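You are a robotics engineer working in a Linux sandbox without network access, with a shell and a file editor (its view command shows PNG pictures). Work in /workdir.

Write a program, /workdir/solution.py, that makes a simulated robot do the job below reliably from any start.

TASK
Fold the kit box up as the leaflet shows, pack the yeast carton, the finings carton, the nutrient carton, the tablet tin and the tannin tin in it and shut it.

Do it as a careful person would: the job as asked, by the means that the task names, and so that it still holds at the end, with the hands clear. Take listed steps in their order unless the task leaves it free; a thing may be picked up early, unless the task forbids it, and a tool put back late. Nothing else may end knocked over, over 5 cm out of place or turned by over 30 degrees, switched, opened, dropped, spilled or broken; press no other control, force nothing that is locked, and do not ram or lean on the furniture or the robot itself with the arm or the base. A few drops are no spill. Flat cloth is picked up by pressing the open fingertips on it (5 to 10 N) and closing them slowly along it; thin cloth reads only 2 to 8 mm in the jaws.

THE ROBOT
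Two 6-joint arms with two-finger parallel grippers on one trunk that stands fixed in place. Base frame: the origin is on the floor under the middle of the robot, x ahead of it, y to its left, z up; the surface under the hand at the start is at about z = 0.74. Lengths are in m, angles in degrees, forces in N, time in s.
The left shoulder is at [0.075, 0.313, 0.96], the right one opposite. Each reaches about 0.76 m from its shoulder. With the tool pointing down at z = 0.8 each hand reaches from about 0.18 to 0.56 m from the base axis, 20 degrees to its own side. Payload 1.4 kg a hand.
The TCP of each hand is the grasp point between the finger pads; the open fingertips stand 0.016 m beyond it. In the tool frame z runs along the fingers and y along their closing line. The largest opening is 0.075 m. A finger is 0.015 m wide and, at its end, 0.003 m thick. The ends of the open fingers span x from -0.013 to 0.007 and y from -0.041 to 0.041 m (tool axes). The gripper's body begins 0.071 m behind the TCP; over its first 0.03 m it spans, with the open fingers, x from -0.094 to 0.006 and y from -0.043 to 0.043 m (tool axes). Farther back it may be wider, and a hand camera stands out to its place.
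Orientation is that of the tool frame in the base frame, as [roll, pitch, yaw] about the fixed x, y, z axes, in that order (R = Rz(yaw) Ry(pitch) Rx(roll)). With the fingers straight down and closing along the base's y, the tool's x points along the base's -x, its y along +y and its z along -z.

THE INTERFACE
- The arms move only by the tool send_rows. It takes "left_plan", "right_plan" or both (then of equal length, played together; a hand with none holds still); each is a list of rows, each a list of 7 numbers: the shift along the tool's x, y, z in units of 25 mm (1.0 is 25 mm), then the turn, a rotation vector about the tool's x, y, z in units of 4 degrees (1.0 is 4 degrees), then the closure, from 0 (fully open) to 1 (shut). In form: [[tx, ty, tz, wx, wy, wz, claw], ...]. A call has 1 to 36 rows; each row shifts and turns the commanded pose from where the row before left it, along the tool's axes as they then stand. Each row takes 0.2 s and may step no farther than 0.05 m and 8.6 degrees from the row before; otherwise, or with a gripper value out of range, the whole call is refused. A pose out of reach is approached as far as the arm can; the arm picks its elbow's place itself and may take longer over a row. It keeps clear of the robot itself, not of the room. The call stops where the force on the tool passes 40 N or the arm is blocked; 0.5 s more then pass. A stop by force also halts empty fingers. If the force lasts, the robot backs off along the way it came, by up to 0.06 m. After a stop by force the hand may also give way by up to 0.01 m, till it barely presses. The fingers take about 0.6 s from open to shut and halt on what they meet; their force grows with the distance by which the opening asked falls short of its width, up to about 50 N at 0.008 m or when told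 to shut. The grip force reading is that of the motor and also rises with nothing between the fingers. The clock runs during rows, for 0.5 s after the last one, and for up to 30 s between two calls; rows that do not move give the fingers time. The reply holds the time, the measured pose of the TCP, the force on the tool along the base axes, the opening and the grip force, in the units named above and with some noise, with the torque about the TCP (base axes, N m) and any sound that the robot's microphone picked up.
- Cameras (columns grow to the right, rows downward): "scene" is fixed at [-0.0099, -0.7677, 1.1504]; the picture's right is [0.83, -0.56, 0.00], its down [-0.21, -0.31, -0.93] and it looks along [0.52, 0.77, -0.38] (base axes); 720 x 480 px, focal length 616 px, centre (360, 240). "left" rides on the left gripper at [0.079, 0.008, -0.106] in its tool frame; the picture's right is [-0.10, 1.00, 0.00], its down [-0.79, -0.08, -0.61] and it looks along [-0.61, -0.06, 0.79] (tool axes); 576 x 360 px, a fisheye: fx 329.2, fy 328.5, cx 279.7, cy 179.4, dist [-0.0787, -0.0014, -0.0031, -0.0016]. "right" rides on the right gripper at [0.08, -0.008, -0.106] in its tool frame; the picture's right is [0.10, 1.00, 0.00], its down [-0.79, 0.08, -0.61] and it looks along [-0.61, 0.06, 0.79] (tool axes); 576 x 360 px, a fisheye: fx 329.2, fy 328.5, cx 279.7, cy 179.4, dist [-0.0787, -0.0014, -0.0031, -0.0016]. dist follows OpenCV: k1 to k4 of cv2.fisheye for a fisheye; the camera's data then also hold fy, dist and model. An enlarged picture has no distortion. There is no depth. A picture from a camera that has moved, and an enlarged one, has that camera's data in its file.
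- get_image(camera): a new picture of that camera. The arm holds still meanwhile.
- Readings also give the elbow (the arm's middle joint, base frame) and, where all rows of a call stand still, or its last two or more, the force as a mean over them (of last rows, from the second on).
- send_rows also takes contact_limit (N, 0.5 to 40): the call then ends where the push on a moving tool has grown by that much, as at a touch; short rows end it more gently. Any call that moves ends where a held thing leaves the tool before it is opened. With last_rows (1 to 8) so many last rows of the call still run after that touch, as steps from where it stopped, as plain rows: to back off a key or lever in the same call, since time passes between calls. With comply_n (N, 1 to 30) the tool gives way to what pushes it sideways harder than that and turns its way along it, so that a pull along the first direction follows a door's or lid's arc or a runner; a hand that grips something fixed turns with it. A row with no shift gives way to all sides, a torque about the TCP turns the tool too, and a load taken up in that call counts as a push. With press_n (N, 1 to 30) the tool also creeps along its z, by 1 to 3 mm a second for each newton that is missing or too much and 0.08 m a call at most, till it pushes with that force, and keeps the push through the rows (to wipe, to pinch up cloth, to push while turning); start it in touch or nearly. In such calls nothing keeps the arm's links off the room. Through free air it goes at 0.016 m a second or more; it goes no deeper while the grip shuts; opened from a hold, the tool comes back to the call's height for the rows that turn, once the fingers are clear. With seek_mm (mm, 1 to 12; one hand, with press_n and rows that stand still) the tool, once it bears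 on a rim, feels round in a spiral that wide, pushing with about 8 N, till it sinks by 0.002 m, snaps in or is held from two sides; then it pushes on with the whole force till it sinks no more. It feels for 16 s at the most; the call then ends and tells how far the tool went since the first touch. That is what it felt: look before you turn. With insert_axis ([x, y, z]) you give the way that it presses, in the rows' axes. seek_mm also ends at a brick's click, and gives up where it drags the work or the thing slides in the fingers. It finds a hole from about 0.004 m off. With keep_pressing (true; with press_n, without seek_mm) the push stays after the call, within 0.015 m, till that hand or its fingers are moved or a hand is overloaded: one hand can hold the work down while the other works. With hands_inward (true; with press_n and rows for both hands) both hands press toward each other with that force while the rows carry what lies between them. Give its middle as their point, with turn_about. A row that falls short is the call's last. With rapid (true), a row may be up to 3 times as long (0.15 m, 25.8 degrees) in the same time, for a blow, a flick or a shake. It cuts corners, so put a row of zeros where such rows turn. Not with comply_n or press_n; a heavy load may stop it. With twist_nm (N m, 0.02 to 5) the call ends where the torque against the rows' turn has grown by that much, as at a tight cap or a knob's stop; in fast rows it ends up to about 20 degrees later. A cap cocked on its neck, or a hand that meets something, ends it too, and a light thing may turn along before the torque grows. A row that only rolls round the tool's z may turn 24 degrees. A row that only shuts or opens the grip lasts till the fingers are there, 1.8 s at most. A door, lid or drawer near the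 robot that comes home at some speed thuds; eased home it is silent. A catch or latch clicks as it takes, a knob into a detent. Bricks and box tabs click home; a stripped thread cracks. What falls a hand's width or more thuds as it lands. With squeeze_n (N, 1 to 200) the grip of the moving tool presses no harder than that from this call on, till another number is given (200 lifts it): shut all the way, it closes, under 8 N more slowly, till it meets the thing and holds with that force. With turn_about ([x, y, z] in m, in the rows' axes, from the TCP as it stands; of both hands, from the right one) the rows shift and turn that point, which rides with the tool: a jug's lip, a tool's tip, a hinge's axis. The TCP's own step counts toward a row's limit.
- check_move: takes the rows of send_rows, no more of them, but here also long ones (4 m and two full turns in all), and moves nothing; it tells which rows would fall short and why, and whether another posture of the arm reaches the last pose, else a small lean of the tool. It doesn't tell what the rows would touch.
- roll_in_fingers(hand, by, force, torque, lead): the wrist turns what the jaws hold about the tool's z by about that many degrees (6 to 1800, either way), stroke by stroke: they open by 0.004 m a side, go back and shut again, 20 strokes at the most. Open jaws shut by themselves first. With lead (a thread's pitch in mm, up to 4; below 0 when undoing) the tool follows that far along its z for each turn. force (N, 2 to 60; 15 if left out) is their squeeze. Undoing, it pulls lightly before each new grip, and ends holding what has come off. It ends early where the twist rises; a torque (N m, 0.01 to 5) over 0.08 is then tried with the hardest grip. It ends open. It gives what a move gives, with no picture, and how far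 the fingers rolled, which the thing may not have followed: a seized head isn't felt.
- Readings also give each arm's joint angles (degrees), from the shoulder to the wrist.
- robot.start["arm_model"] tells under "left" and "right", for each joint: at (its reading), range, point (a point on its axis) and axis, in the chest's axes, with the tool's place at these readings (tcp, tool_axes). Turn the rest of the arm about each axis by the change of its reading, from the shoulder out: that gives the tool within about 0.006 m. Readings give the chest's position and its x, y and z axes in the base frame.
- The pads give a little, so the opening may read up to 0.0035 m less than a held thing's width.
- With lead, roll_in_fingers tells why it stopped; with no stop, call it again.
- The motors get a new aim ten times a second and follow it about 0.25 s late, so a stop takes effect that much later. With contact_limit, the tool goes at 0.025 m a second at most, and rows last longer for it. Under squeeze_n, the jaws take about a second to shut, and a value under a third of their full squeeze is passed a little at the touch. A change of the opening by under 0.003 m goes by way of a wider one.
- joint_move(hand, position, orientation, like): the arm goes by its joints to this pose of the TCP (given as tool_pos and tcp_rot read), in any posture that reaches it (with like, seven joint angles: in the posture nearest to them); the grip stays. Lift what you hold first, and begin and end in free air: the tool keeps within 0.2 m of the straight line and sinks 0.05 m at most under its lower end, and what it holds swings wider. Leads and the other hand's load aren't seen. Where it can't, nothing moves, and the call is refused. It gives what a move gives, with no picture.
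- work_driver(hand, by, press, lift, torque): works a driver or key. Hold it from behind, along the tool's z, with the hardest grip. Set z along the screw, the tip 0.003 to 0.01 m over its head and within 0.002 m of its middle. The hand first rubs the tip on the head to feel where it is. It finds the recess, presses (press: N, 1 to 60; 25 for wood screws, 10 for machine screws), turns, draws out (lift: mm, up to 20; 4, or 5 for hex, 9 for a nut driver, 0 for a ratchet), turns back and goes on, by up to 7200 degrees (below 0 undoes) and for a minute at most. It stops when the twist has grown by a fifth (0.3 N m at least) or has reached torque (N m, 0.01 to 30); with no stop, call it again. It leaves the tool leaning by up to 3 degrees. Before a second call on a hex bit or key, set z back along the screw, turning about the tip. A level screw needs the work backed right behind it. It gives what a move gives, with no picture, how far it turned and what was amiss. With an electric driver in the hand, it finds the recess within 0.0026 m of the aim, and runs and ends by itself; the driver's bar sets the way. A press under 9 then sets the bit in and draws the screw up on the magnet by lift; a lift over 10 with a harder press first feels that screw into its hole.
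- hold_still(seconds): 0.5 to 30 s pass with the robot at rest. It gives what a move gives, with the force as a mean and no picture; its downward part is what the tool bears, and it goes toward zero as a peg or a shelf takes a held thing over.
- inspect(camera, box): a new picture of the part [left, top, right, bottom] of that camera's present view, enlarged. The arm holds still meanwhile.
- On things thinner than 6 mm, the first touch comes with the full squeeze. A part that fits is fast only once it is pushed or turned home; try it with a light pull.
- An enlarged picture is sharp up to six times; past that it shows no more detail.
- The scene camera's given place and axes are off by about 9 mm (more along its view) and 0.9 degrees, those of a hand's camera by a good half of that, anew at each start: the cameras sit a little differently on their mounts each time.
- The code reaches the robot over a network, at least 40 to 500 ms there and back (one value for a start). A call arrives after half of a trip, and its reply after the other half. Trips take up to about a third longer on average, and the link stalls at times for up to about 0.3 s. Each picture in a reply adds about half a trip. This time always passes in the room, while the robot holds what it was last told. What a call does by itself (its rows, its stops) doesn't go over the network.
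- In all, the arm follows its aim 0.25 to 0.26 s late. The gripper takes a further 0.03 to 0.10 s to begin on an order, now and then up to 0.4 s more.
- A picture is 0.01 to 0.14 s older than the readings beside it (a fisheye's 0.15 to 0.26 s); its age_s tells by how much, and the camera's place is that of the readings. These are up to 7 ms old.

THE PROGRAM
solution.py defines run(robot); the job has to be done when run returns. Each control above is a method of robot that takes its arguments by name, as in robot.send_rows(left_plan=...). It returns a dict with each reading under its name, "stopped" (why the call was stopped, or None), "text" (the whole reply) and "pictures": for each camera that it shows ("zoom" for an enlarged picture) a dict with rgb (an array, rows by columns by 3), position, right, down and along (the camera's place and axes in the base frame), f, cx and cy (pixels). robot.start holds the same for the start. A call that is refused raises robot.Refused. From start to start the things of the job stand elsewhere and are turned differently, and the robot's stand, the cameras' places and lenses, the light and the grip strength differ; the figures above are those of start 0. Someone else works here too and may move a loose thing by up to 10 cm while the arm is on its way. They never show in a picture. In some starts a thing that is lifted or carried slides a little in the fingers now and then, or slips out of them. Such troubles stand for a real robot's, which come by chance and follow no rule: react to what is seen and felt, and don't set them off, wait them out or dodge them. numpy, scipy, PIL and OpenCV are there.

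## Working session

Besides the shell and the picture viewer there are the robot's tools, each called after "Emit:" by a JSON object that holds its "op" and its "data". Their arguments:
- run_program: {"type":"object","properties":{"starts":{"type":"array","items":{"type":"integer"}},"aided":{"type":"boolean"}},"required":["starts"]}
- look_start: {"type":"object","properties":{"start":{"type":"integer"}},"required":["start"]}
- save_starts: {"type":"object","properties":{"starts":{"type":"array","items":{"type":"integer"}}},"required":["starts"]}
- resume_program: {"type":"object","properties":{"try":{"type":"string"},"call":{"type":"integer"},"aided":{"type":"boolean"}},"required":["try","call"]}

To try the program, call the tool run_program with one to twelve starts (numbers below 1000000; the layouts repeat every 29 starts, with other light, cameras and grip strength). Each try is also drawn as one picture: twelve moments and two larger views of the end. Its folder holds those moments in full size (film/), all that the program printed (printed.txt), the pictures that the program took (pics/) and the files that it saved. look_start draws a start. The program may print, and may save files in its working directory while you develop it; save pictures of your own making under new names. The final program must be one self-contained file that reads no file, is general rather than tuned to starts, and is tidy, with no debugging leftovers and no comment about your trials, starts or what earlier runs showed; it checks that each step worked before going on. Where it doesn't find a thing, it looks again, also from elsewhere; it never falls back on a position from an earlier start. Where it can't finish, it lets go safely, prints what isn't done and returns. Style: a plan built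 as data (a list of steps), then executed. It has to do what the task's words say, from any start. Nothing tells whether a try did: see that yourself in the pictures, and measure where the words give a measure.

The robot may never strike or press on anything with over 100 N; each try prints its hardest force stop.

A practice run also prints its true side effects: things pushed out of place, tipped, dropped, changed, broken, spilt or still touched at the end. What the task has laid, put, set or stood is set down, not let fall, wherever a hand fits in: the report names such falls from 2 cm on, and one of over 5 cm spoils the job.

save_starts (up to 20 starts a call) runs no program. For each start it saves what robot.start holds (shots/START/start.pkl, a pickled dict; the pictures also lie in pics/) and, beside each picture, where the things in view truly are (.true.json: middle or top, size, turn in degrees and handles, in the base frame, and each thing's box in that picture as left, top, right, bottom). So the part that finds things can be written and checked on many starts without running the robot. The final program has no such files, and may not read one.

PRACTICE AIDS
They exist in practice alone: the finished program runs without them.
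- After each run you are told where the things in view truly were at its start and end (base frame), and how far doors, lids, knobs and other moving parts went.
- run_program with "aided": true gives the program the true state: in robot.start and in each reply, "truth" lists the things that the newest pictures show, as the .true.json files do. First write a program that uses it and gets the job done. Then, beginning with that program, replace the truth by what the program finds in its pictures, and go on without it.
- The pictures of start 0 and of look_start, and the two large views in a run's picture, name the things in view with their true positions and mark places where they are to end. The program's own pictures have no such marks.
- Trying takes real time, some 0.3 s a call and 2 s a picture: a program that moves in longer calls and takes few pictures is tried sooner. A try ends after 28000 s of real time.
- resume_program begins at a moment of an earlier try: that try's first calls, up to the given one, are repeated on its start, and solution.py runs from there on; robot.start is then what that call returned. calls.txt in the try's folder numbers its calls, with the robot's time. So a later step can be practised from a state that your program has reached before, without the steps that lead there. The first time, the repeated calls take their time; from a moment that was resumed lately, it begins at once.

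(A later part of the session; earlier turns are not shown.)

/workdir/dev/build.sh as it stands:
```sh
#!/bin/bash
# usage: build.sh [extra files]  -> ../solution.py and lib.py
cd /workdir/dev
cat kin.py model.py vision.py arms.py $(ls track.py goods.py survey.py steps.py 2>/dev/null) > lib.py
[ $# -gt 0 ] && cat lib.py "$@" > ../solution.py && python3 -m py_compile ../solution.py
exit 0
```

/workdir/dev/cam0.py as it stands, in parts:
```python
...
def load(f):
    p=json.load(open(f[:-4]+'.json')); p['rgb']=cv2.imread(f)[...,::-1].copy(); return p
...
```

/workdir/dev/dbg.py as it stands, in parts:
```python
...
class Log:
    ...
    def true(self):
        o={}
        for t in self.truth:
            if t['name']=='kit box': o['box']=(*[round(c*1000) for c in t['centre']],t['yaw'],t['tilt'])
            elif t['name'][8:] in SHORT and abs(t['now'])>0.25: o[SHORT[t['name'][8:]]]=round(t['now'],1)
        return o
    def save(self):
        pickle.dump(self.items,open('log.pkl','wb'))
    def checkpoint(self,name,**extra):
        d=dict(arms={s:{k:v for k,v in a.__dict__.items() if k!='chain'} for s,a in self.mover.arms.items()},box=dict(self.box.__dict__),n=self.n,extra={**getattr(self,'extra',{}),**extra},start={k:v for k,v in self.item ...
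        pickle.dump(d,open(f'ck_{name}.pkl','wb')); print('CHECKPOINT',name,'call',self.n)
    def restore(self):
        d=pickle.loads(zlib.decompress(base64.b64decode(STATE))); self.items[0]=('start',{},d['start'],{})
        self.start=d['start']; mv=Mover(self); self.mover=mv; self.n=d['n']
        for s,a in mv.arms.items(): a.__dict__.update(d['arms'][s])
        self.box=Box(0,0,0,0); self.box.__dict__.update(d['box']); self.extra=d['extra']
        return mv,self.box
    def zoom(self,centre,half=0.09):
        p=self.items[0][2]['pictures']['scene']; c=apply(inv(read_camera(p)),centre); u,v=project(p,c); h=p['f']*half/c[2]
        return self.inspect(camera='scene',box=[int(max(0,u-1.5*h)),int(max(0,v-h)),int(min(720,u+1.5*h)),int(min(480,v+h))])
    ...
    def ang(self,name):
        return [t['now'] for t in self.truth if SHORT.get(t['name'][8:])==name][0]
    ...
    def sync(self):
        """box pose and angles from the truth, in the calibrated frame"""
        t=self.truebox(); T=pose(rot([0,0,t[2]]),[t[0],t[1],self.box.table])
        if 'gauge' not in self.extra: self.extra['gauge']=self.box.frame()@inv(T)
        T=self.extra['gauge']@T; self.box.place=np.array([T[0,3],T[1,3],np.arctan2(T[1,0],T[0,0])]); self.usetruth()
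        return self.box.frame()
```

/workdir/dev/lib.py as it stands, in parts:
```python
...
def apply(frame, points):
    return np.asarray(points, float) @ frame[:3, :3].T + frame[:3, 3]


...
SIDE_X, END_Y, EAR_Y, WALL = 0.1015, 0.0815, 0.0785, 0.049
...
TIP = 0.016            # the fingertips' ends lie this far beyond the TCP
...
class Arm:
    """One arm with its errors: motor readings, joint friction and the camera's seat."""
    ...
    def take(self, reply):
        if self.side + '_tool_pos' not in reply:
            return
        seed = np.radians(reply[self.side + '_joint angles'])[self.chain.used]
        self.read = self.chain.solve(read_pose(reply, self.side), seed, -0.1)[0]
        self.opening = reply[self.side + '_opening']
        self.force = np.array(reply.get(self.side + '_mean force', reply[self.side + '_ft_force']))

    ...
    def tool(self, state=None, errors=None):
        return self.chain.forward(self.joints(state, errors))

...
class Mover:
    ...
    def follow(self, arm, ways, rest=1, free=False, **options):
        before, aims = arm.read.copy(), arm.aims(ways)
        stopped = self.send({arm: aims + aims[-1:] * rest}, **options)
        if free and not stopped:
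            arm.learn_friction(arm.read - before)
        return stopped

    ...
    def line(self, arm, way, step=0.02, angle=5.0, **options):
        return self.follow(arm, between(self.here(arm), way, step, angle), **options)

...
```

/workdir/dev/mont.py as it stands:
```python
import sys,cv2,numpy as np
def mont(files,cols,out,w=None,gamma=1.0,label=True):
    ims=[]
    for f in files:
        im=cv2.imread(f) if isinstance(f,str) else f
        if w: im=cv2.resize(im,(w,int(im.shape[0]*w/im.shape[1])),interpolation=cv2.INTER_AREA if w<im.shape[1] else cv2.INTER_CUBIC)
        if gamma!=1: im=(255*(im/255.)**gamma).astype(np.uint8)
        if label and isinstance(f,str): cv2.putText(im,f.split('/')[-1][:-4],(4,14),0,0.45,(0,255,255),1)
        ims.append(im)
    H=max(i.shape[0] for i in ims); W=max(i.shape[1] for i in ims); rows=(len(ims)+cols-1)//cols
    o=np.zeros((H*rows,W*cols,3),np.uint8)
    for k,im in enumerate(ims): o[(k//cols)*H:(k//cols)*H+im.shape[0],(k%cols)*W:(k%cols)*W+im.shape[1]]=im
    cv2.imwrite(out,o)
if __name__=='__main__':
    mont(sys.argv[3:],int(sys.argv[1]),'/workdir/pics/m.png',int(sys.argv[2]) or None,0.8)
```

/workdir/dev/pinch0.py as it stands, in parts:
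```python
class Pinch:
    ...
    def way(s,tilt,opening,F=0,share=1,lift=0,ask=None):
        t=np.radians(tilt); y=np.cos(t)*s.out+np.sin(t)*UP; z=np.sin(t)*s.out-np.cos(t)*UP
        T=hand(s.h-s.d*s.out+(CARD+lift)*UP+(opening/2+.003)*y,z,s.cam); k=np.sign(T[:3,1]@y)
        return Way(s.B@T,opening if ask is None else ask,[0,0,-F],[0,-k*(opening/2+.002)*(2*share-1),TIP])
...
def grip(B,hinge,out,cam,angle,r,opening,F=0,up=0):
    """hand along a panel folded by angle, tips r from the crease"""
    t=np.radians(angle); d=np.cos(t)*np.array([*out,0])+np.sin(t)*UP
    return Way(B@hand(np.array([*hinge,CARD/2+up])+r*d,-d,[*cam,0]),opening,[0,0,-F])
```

Emit:
{"op": "resume_program", "data": {"try": "016_start5", "call": 170, "aided": true}}

```text
start 5: the program ran to its end; ended at 385 s after 32 calls; force stops 0; side effects: none; picture: runs/017_start5/film.png
truly, at the start (base frame, m): kit box middle [0.402, -0.283, 0.741], turned 177.0 degrees; yeast carton middle [0.449, 0.094, 0.754], turned -105.0 degrees; kit box inside top [0.402, -0.285, 0.743], turned 177.0 degrees; finings carton middle [0.369, 0.073, 0.755], turned -105.0 degrees; nutrient carton middle [0.311, 0.132, 0.755], turned -105.0 degrees; tablet tin middle [0.425, 0.004, 0.755], turned -105.0 degrees; tannin tin middle [0.286, 0.042, 0.755], turned -105.0 degrees; kit box right front ear middle [0.283, -0.168, 0.741], turned to -0.0 degrees (shut 90.0, open 0.0); kit box front wall middle [0.408, -0.177, 0.741], turned to -0.0 degrees (shut 90.0, open 0.0); kit box wall top middle [0.41, -0.149, 0.741], turned to -0.0 degrees (shut 90.0, open 0.0); kit box right side middle [0.276, -0.275, 0.741], turned to 0.0 degrees (shut 90.0, open 0.0); kit box inner wall middle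 [0.412, -0.122, 0.741], turned to -0.0 degrees (shut 90.0, open 0.0); kit box right back ear middle [0.27, -0.381, 0.741], turned to 0.0 degrees (shut 90.0, open 0.0); kit box back wall middle [0.396, -0.389, 0.741], turned to -0.0 degrees (shut 90.0, open 0.0); kit box left front ear middle [0.534, -0.183, 0.741], turned to -0.0 degrees (shut 90.0, open 0.0); kit box left side middle [0.528, -0.29, 0.741], turned to 0.0 degrees (shut 90.0, open 0.0)
truly, at the end (base frame, m): kit box middle [0.301, -0.275, 0.741], turned 179.0 degrees; yeast carton middle [0.449, 0.094, 0.754], turned -105.0 degrees; kit box inside top [0.301, -0.277, 0.743], turned 179.0 degrees; finings carton middle [0.369, 0.073, 0.755], turned -105.0 degrees; nutrient carton middle [0.311, 0.132, 0.755], turned -105.0 degrees; tablet tin middle [0.425, 0.004, 0.755], turned -105.0 degrees; tannin tin middle [0.286, 0.042, 0.755], turned -105.0 degrees; kit box left side middle [0.419, -0.278, 0.76], turned to 48.2 degrees (shut 90.0, open 0.0); kit box left back ear middle [0.416, -0.383, 0.76], turned to 0.2 degrees (shut 90.0, open 0.0); kit box left front ear middle [0.421, -0.17, 0.76], turned to 0.2 degrees (shut 90.0, open 0.0); kit box back wall middle [0.299, -0.381, 0.742], turned to 0.0 degrees (shut 90.0, open 0.0); kit box front wall middle [0.303, -0.169, 0.742], turned to 0.1 degrees (shut 90.0, open 0.0); kit box wall top middle [0.304, -0.141, 0.742], turned to -0.0 degrees (shut 90.0, open 0.0); kit box inner wall middle [0.305, -0.114, 0.742], turned to -0.0 degrees (shut 90.0, open 0.0); kit box left lid wing middle [0.412, -0.488, 0.742], turned to 0.1 degrees (shut 90.0, open 0.0); kit box lid middle [0.297, -0.482, 0.742], turned to -0.0 degrees (shut 90.0, open 0.0)
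truly, parts that move: kit box right front ear turns from 90 (shut) to 0 (open) degrees: -0 at the start, -0 to -0 on the way, -0 at the end; kit box front wall turns from 90 (shut) to 0 (open) degrees: -0 at the start, -0 to 0.4 on the way, 0.1 at the end; kit box wall top turns from 90 (shut) to 0 (open) degrees: -0 at the start, -0.1 to -0 on the way, -0 at the end; kit box right side turns from 90 (shut) to 0 (open) degrees: 0 at the start, 0 to 53.9 on the way, 19.3 at the end; kit box inner wall turns from 90 (shut) to 0 (open) degrees: -0 at the start, -0 to -0 on the way, -0 at the end; kit box right back ear turns from 90 (shut) to 0 (open) degrees: 0 at the start, 0 to 0.1 on the way, 0.1 at the end; kit box back wall turns from 90 (shut) to 0 (open) degrees: -0 at the start, -0 to 0.3 on the way, 0 at the end; kit box left front ear turns from 90 (shut) to 0 (open) degrees: -0 at the start, -0 to 0.2 on the way, 0.2 at the end
173 down tip [-122.     0.3    1.5] miss [ 3.7  0.4 -1.5] F [-1.2 -0.6 12.3] o 50.5 0.0 {box: (368, -278, 741, 178.0, 0), side-: 41.5, back ear-: 0.3} 
  STOP call 176 stopped in row 4 (right hand): the held thing left the tool; the commanded pose is now the measured one | clock: 318.1
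  STOP call 177 stopped in row 4 (right hand): the held thing left the tool; the commanded pose is now the measured one | clock: 319.7
[(45.4, 2.7, 35.5, 10), (57.7, 3.2, 26.3, 11), (67.8, 2.6, 18.6, 10), (81.0, 2.7, 8.5, 7), (90.7, 28.5, 2.4, 6)]
178 closed tip [-103.5    0.7    1.9] miss [-1.4  0.8 -1.1] F [-4.8 -0.3  5.7] o 2.4 28.5 {box: (371, -277, 741, 178.0, 0), side-: 90.7, back ear-: 0.3, side+: 19.3} 
179 90 tip [-100.6    1.8    1.9] miss [-1.4  0.8 -1.1] F [-4.8 -0.3  5.7] o 2.4 28.5 {box: (371, -277, 741, 178.0, 0), side-: 90.7, back ear-: 0.3, side+: 19.3} 
182 rest tip [-102.7    2.7   23.1] miss [-1.   2.7  1.6] F [ 0.1  0.5 -1.5] o 60.2 0.0 {box: (359, -279, 742, 179.0, 0), side-: 48.9, back ear-: 0.3} 
185 110 tip [-110.1    1.3   35.6] miss [-15.5   1.3  15.3] F [-2.   0.2  4.4] o 5.5 32.0 {box: (339, -280, 741, 179.0, 0), side-: 50.8, back ear-: 0.3} 
188 rest tip [-107.    -1.5   32.1] miss [-5.4 -1.5 10.6] F [1.9 0.4 1. ] o 59.8 0.0 {box: (339, -280, 741, 179.0, 0), side-: 48.8, back ear-: 0.3} 
  STOP call 191 stopped in row 12 (right hand): the held thing left the tool; the commanded pose is now the measured one | clock: 344.4
191 130 tip [-72.4   5.4   7.6] miss [0. 0. 0.] F [ 0.4  0.6 -0.7] o 0.7 0.0 {box: (315, -278, 741, 179.0, 0), side-: 47.5, back ear-: 0.3, back: 0.3, front: 0.3, side+: 19.3} 
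194 rest tip [-109.7   -1.    33. ] miss [-8.1 -0.9 11.5] F [ 2.1 -0.   0.7] o 59.4 0.0 {box: (317, -276, 741, 179.0, 0), side-: 46.6, back ear-: 0.3} 
  STOP call 197 stopped in row 11 (right hand): the held thing left the tool; the commanded pose is now the measured one | clock: 356.3
197 150 tip [-76.6   3.7   9.4] miss [0. 0. 0.] F [-0.7 -0.3 -1.3] o 0.0 41.8 {box: (296, -276, 741, 179.0, 0), side-: 48.2, side+: 19.3} 
200 rest tip [-105.2    0.7   30.4] miss [-3.5  0.7  9. ] F [ 2.1 -0.1  0.3] o 59.9 0.1 {box: (301, -275, 741, 179.0, 0), side-: 48.2} 
202 20s tip [-105.5    1.2   93.8] miss [-3.7  1.3  2.5] F [-0.4 -0.9 -1.3] o 59.9 0.1 {box: (301, -275, 741, 179.0, 0), side-: 48.2} 
CHECKPOINT side2 call 202
```

```bash
cd /workdir; d=$(ls -d runs/* | tail -1); head -3 $d/printed.txt | cut -c1-420; python3 dev/mont.py 3 440 $(ls $d/pics/*zoom.png | tail -5)
```

```text
173 down tip [-122.     0.3    1.5] miss [ 3.7  0.4 -1.5] F [-1.2 -0.6 12.3] o 50.5 0.0 {box: (368, -278, 741, 178.0, 0), side-: 41.5, back ear-: 0.3} 
  STOP call 176 stopped in row 4 (right hand): the held thing left the tool; the commanded pose is now the measured one | clock: 318.1
  STOP call 177 stopped in row 4 (right hand): the held thing left the tool; the commanded pose is now the measured one | clock: 319.7
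```

View /workdir/pics/m.png

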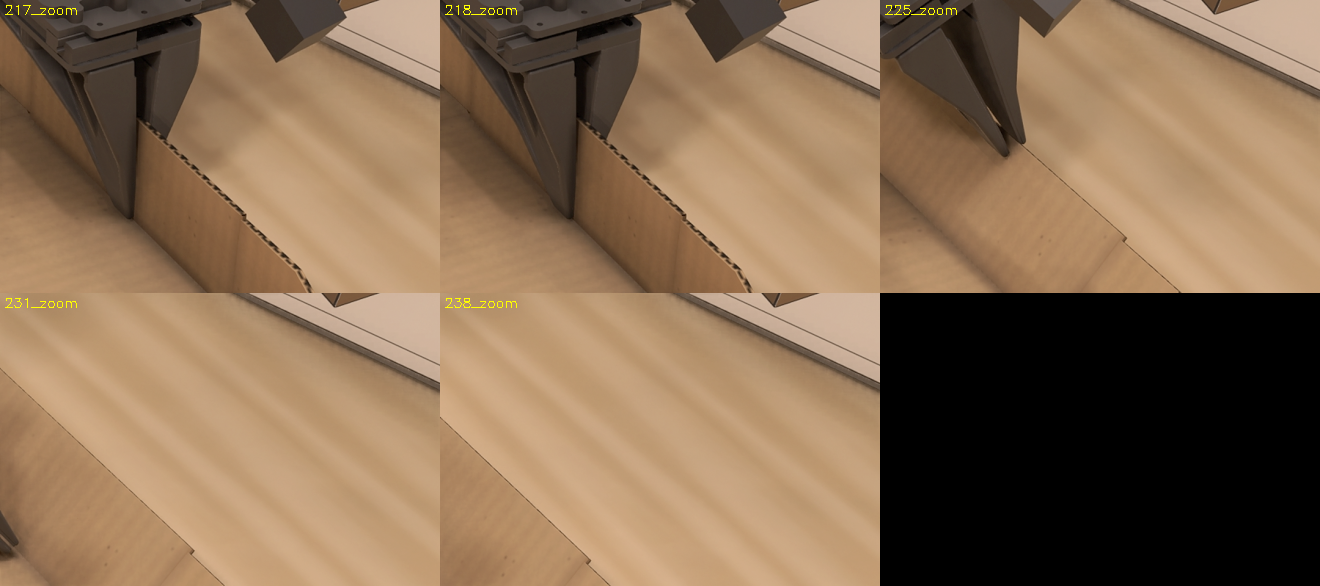

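```bash
cd /workdir/dev
cat > exp10.py <<'E'
def run(robot):
    robot=Log(robot); mv,box=robot.restore(); arm=mv.arms['right']; s=-1; name='side-'
    def st(): return (round(robot.ang(name),1),robot.last['right_finger_force'],round(arm.opening*1000,1),round(arm.force[2]))
    for goal,hold in ((90,1),(90,30),(120,1),(120,30),(145,1),(145,30)):
        B=robot.sync(); C=apply(B,[s*.11,0,.03]); G=lambda a,r,o,F=0,up=0:grip(B,(s*SIDE_X,0),(s,0),(0,1),a,r,o,F,up)
        p=Pinch(B,(s*SIDE_X,0),(s,0),(0,1),.0485,.004)
        mv.line(arm,p.way(0,.05,lift=.06),.015,free=True); mv.line(arm,p.way(0,.05,lift=.008),.012,free=True)
        mv.follow(arm,[p.way(0,.05,lift=.003),p.way(0,.05,3),p.way(0,.05,6)])
        for k in range(3):
            if not mv.follow(arm,[p.way(0,o,6,ask=0) for o in np.linspace(arm.opening,.003,5)],rest=4,squeeze_n=30): break
        out=[st()]
        if goal>90: mv.follow(arm,[G(a,.004+(a-90)*.00015,0,2) for a in np.linspace(90,goal,12)])
        out.append(st()); robot.hold_still(seconds=hold); out.append(st())
        if hold==1 and goal>90: robot.zoom(C,.06)
        r=.004+(goal-90)*.00015
        mv.follow(arm,[G(a,r,0,2) for a in np.linspace(goal,90,8)]) if goal>90 else 0
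        mv.follow(arm,[p.way(0,o,4) for o in (.02,.04,.05)],rest=2); out.append(st())
        mv.line(arm,p.way(0,.05,lift=.06),.015,free=True); robot.hold_still(seconds=10); out.append(st())
        print(goal,hold,out,robot.true()['box'])
    robot.checkpoint('side2')
    robot.save()
E
./build.sh dbg.py state.py pinch0.py exp10.py
```

```text
(no output)
```

Emit:
{"op": "resume_program", "data": {"try": "016_start5", "call": 170, "aided": true}}

```text
start 5: the program ran to its end; ended at 574 s after 58 calls; force stops 0; side effects: none; picture: runs/018_start5/film.png
truly, at the start (base frame, m): kit box middle [0.402, -0.283, 0.741], turned 177.0 degrees; yeast carton middle [0.449, 0.094, 0.754], turned -105.0 degrees; kit box inside top [0.402, -0.285, 0.743], turned 177.0 degrees; finings carton middle [0.369, 0.073, 0.755], turned -105.0 degrees; nutrient carton middle [0.311, 0.132, 0.755], turned -105.0 degrees; tablet tin middle [0.425, 0.004, 0.755], turned -105.0 degrees; tannin tin middle [0.286, 0.042, 0.755], turned -105.0 degrees; kit box right front ear middle [0.283, -0.168, 0.741], turned to -0.0 degrees (shut 90.0, open 0.0); kit box front wall middle [0.408, -0.177, 0.741], turned to -0.0 degrees (shut 90.0, open 0.0); kit box wall top middle [0.41, -0.149, 0.741], turned to -0.0 degrees (shut 90.0, open 0.0); kit box right side middle [0.276, -0.275, 0.741], turned to 0.0 degrees (shut 90.0, open 0.0); kit box inner wall middle [0.412, -0.122, 0.741], turned to -0.0 degrees (shut 90.0, open 0.0); kit box right back ear middle [0.27, -0.381, 0.741], turned to 0.0 degrees (shut 90.0, open 0.0); kit box back wall middle [0.396, -0.389, 0.741], turned to -0.0 degrees (shut 90.0, open 0.0); kit box left front ear middle [0.534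, -0.183, 0.741], turned to -0.0 degrees (shut 90.0, open 0.0); kit box left side middle [0.528, -0.29, 0.741], turned to 0.0 degrees (shut 90.0, open 0.0)
truly, at the end (base frame, m): kit box middle [0.325, -0.28, 0.741], turned 179.0 degrees; yeast carton middle [0.449, 0.094, 0.754], turned -105.0 degrees; kit box inside top [0.325, -0.282, 0.743], turned 179.0 degrees; finings carton middle [0.369, 0.073, 0.755], turned -105.0 degrees; nutrient carton middle [0.311, 0.132, 0.755], turned -105.0 degrees; tablet tin middle [0.425, 0.004, 0.755], turned -105.0 degrees; tannin tin middle [0.286, 0.042, 0.755], turned -105.0 degrees; kit box left side middle [0.431, -0.282, 0.766], turned to 80.0 degrees (shut 90.0, open 0.0); kit box left back ear middle [0.429, -0.388, 0.765], turned to -1.4 degrees (shut 90.0, open 0.0); kit box left front ear middle [0.434, -0.175, 0.766], turned to -1.4 degrees (shut 90.0, open 0.0); kit box front wall middle [0.327, -0.174, 0.742], turned to 0.2 degrees (shut 90.0, open 0.0); kit box back wall middle [0.323, -0.386, 0.741], turned to 0.0 degrees (shut 90.0, open 0.0); kit box wall top middle [0.328, -0.146, 0.742], turned to -0.1 degrees (shut 90.0, open 0.0); kit box inner wall middle [0.328, -0.119, 0.742], turned to -0.0 degrees (shut 90.0, open 0.0); kit box left lid wing middle [0.436, -0.493, 0.742], turned to 0.1 degrees (shut 90.0, open 0.0); kit box lid middle [0.321, -0.487, 0.741], turned to -0.0 degrees (shut 90.0, open 0.0)
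truly, parts that move: kit box right front ear turns from 90 (shut) to 0 (open) degrees: -0 at the start, -0 to -0 on the way, -0 at the end; kit box front wall turns from 90 (shut) to 0 (open) degrees: -0 at the start, -0 to 0.3 on the way, 0.2 at the end; kit box wall top turns from 90 (shut) to 0 (open) degrees: -0 at the start, -0.1 to -0 on the way, -0.1 at the end; kit box right side turns from 90 (shut) to 0 (open) degrees: 0 at the start, 0 to 20.6 on the way, 20.6 at the end; kit box inner wall turns from 90 (shut) to 0 (open) degrees: -0 at the start, -0 to -0 on the way, -0 at the end; kit box right back ear turns from 90 (shut) to 0 (open) degrees: 0 at the start, 0 to 0 on the way, 0 at the end; kit box back wall turns from 90 (shut) to 0 (open) degrees: -0 at the start, -0 to 0.9 on the way, 0 at the end; kit box left front ear turns from 90 (shut) to 0 (open) degrees: -0 at the start, -1.5 to 0.2 on the way, -1.4 at the end
90 1 [(89.8, 44.7, 2.5, 8), (89.8, 44.7, 2.5, 8), (90.2, 44.7, 2.5, 8), (48.4, 0.7, 50.0, 4), (48.4, 0.1, 50.0, -1)] (363, -277, 741, 179.0, 0)
90 30 [(90.4, 33.1, 2.3, 6), (90.4, 33.1, 2.3, 6), (90.7, 33.1, 2.3, 6), (52.6, 0.2, 49.7, 5), (52.6, 0.0, 49.7, -2)] (360, -278, 741, 180.0, 0)
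120 1 [(90.5, 32.5, 2.1, 5), (111.7, 33.5, 2.8, 6), (112.1, 33.5, 2.8, 6), (63.8, 1.0, 49.9, 6), (63.7, 0.0, 50.0, -1)] (349, -281, 742, -180.0, 0)
120 30 [(90.8, 32.9, 2.4, 5), (112.5, 32.8, 2.7, 5), (113.9, 32.8, 2.7, 5), (67.0, 1.0, 50.3, 6), (67.0, 0.2, 50.2, -2)] (340, -282, 742, 180.0, 0)
145 1 [(90.8, 43.0, 2.2, 5), (126.2, 35.3, 12.9, 12), (125.6, 35.3, 12.9, 12), (72.1, 0.0, 50.1, 7), (72.1, 0.0, 50.3, 0)] (332, -281, 741, 179.0, 0)
145 30 [(90.6, 35.3, 2.2, 5), (128.7, 39.2, 10.7, 16), (135.1, 39.2, 10.7, 16), (80.0, 0.0, 49.6, 7), (80.0, 0.1, 50.2, -1)] (325, -280, 741, 179.0, 0)
CHECKPOINT side2 call 228
```

```bash
cd /workdir/dev; cat > an13.py <<'E'
import pickle,sys
from lib import *
np.set_printoptions(precision=1,suppress=True,linewidth=220)
L=pickle.load(open(sys.argv[1],'rb'))
a=Arm('right',{**L[0][2],'pictures':L[0][2]['pictures']})
for i,(n,kw,r,note) in enumerate(L):
    if n!='hold_still' or kw['seconds']==10: continue
    a.take(r); s=note['arms']['right']; a.errors=s['errors']; a.lean=s['lean']
    T=a.tool(); print(i,'lean',np.degrees(np.arccos(-T[2,2])).round(1),'tipz',(apply(T,[0,0,TIP])[2]*1000-740).round(1),'aim-read',np.degrees(s['aim']-a.read),r['right_torque'],r['right_mean force'],[ (t['tilt'],t['centre']) for t in r['truth'] if t['name']=='kit box'])
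E
python3 an13.py ../runs/018_start5/log.pkl; cd ..;  python3 dev/mont.py 2 640 $(ls runs/018_start5/pics/*zoom.png | tail -2)
```

```text
5 lean 0.6 tipz 0.1 aim-read [ 0.3 -0.2  2.  -2.2 -1.8  1.1] [-0.01, 0.12, 0.1] [1.54, -0.8, 7.21] [(0, [0.37, -0.277, 0.741])]
13 lean 1.0 tipz 0.1 aim-read [ 0.1 -0.7  1.5 -1.5 -2.2  1.1] [-0.19, 0.19, 0.03] [3.31, -0.2, 4.56] [(0, [0.367, -0.278, 0.741])]
22 lean 26.2 tipz 4.4 aim-read [ 0.4 -0.8  1.3 -6.   1.1  1.3] [-0.02, 1.18, -0.11] [2.35, 0.53, 4.79] [(1, [0.34, -0.282, 0.743])]
33 lean 26.6 tipz 4.1 aim-read [ 0.2 -0.9  0.6 -5.2  0.7  1.2] [-0.11, 0.54, 0.01] [1.42, 0.2, 2.28] [(0, [0.33, -0.284, 0.742])]
43 lean 53.3 tipz 8.3 aim-read [ 0.1  3.1 -0.9 -2.4  0.2 -0.2] [0.39, 2.69, -0.76] [-1.18, 2.08, 14.58] [(0, [0.318, -0.284, 0.741])]
54 lean 52.9 tipz 5.3 aim-read [-0.2  2.5 -1.4 -1.9 -0.1 -0.7] [0.44, 1.35, -0.13] [-2.2, 0.97, 10.94] [(0, [0.31, -0.282, 0.741])]
```

View /workdir/pics/m.png

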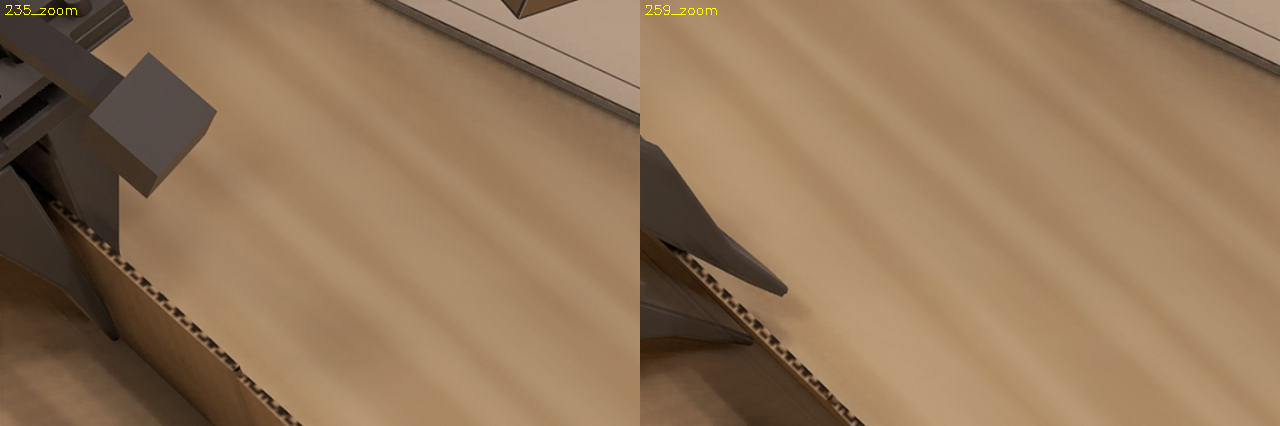

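```bash
cd /workdir; ls dev; wc -l dev/*.py; ls runs
```

```text
an1.py
an10.py
an11.py
an12.py
an13.py
an2.py
an3.py
an4.py
an5.py
an6.py
an7.py
an8.py
an9.py
arms.py
build.sh
cam0.py
ck.sh
dbg.py
exp1.py
exp10.py
exp2.py
exp3.py
exp4.py
exp5.py
exp6.py
exp7.py
exp8.py
exp9.py
flat0.py
kin.py
lib.py
model.py
mont.py
pinch0.py
state.py
survey.py
t_find.py
vision.py
    16 dev/an1.py
     9 dev/an10.py
    16 dev/an11.py
    12 dev/an12.py
     9 dev/an13.py
     8 dev/an2.py
    13 dev/an3.py
    14 dev/an4.py
     9 dev/an5.py
    28 dev/an6.py
     7 dev/an7.py
    19 dev/an8.py
     9 dev/an9.py
   222 dev/arms.py
    19 dev/cam0.py
    62 dev/dbg.py
    39 dev/exp1.py
    21 dev/exp10.py
    33 dev/exp2.py
    27 dev/exp3.py
    27 dev/exp4.py
    21 dev/exp5.py
    31 dev/exp6.py
    48 dev/exp7.py
    26 dev/exp8.py
    38 dev/exp9.py
    94 dev/flat0.py
   111 dev/kin.py
   746 dev/lib.py
    77 dev/model.py
    15 dev/mont.py
    19 dev/pinch0.py
     1 dev/state.py
   125 dev/survey.py
    13 dev/t_find.py
   211 dev/vision.py
  2195 total
002_start0
003_start4
004_start12
004_start8
005_start4
006_start16
007_start5
008_start5
009_start5
010_start5
011_start5
012_start5
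013_start5
014_start5
015_start5
016_start5
017_start5
018_start5
```

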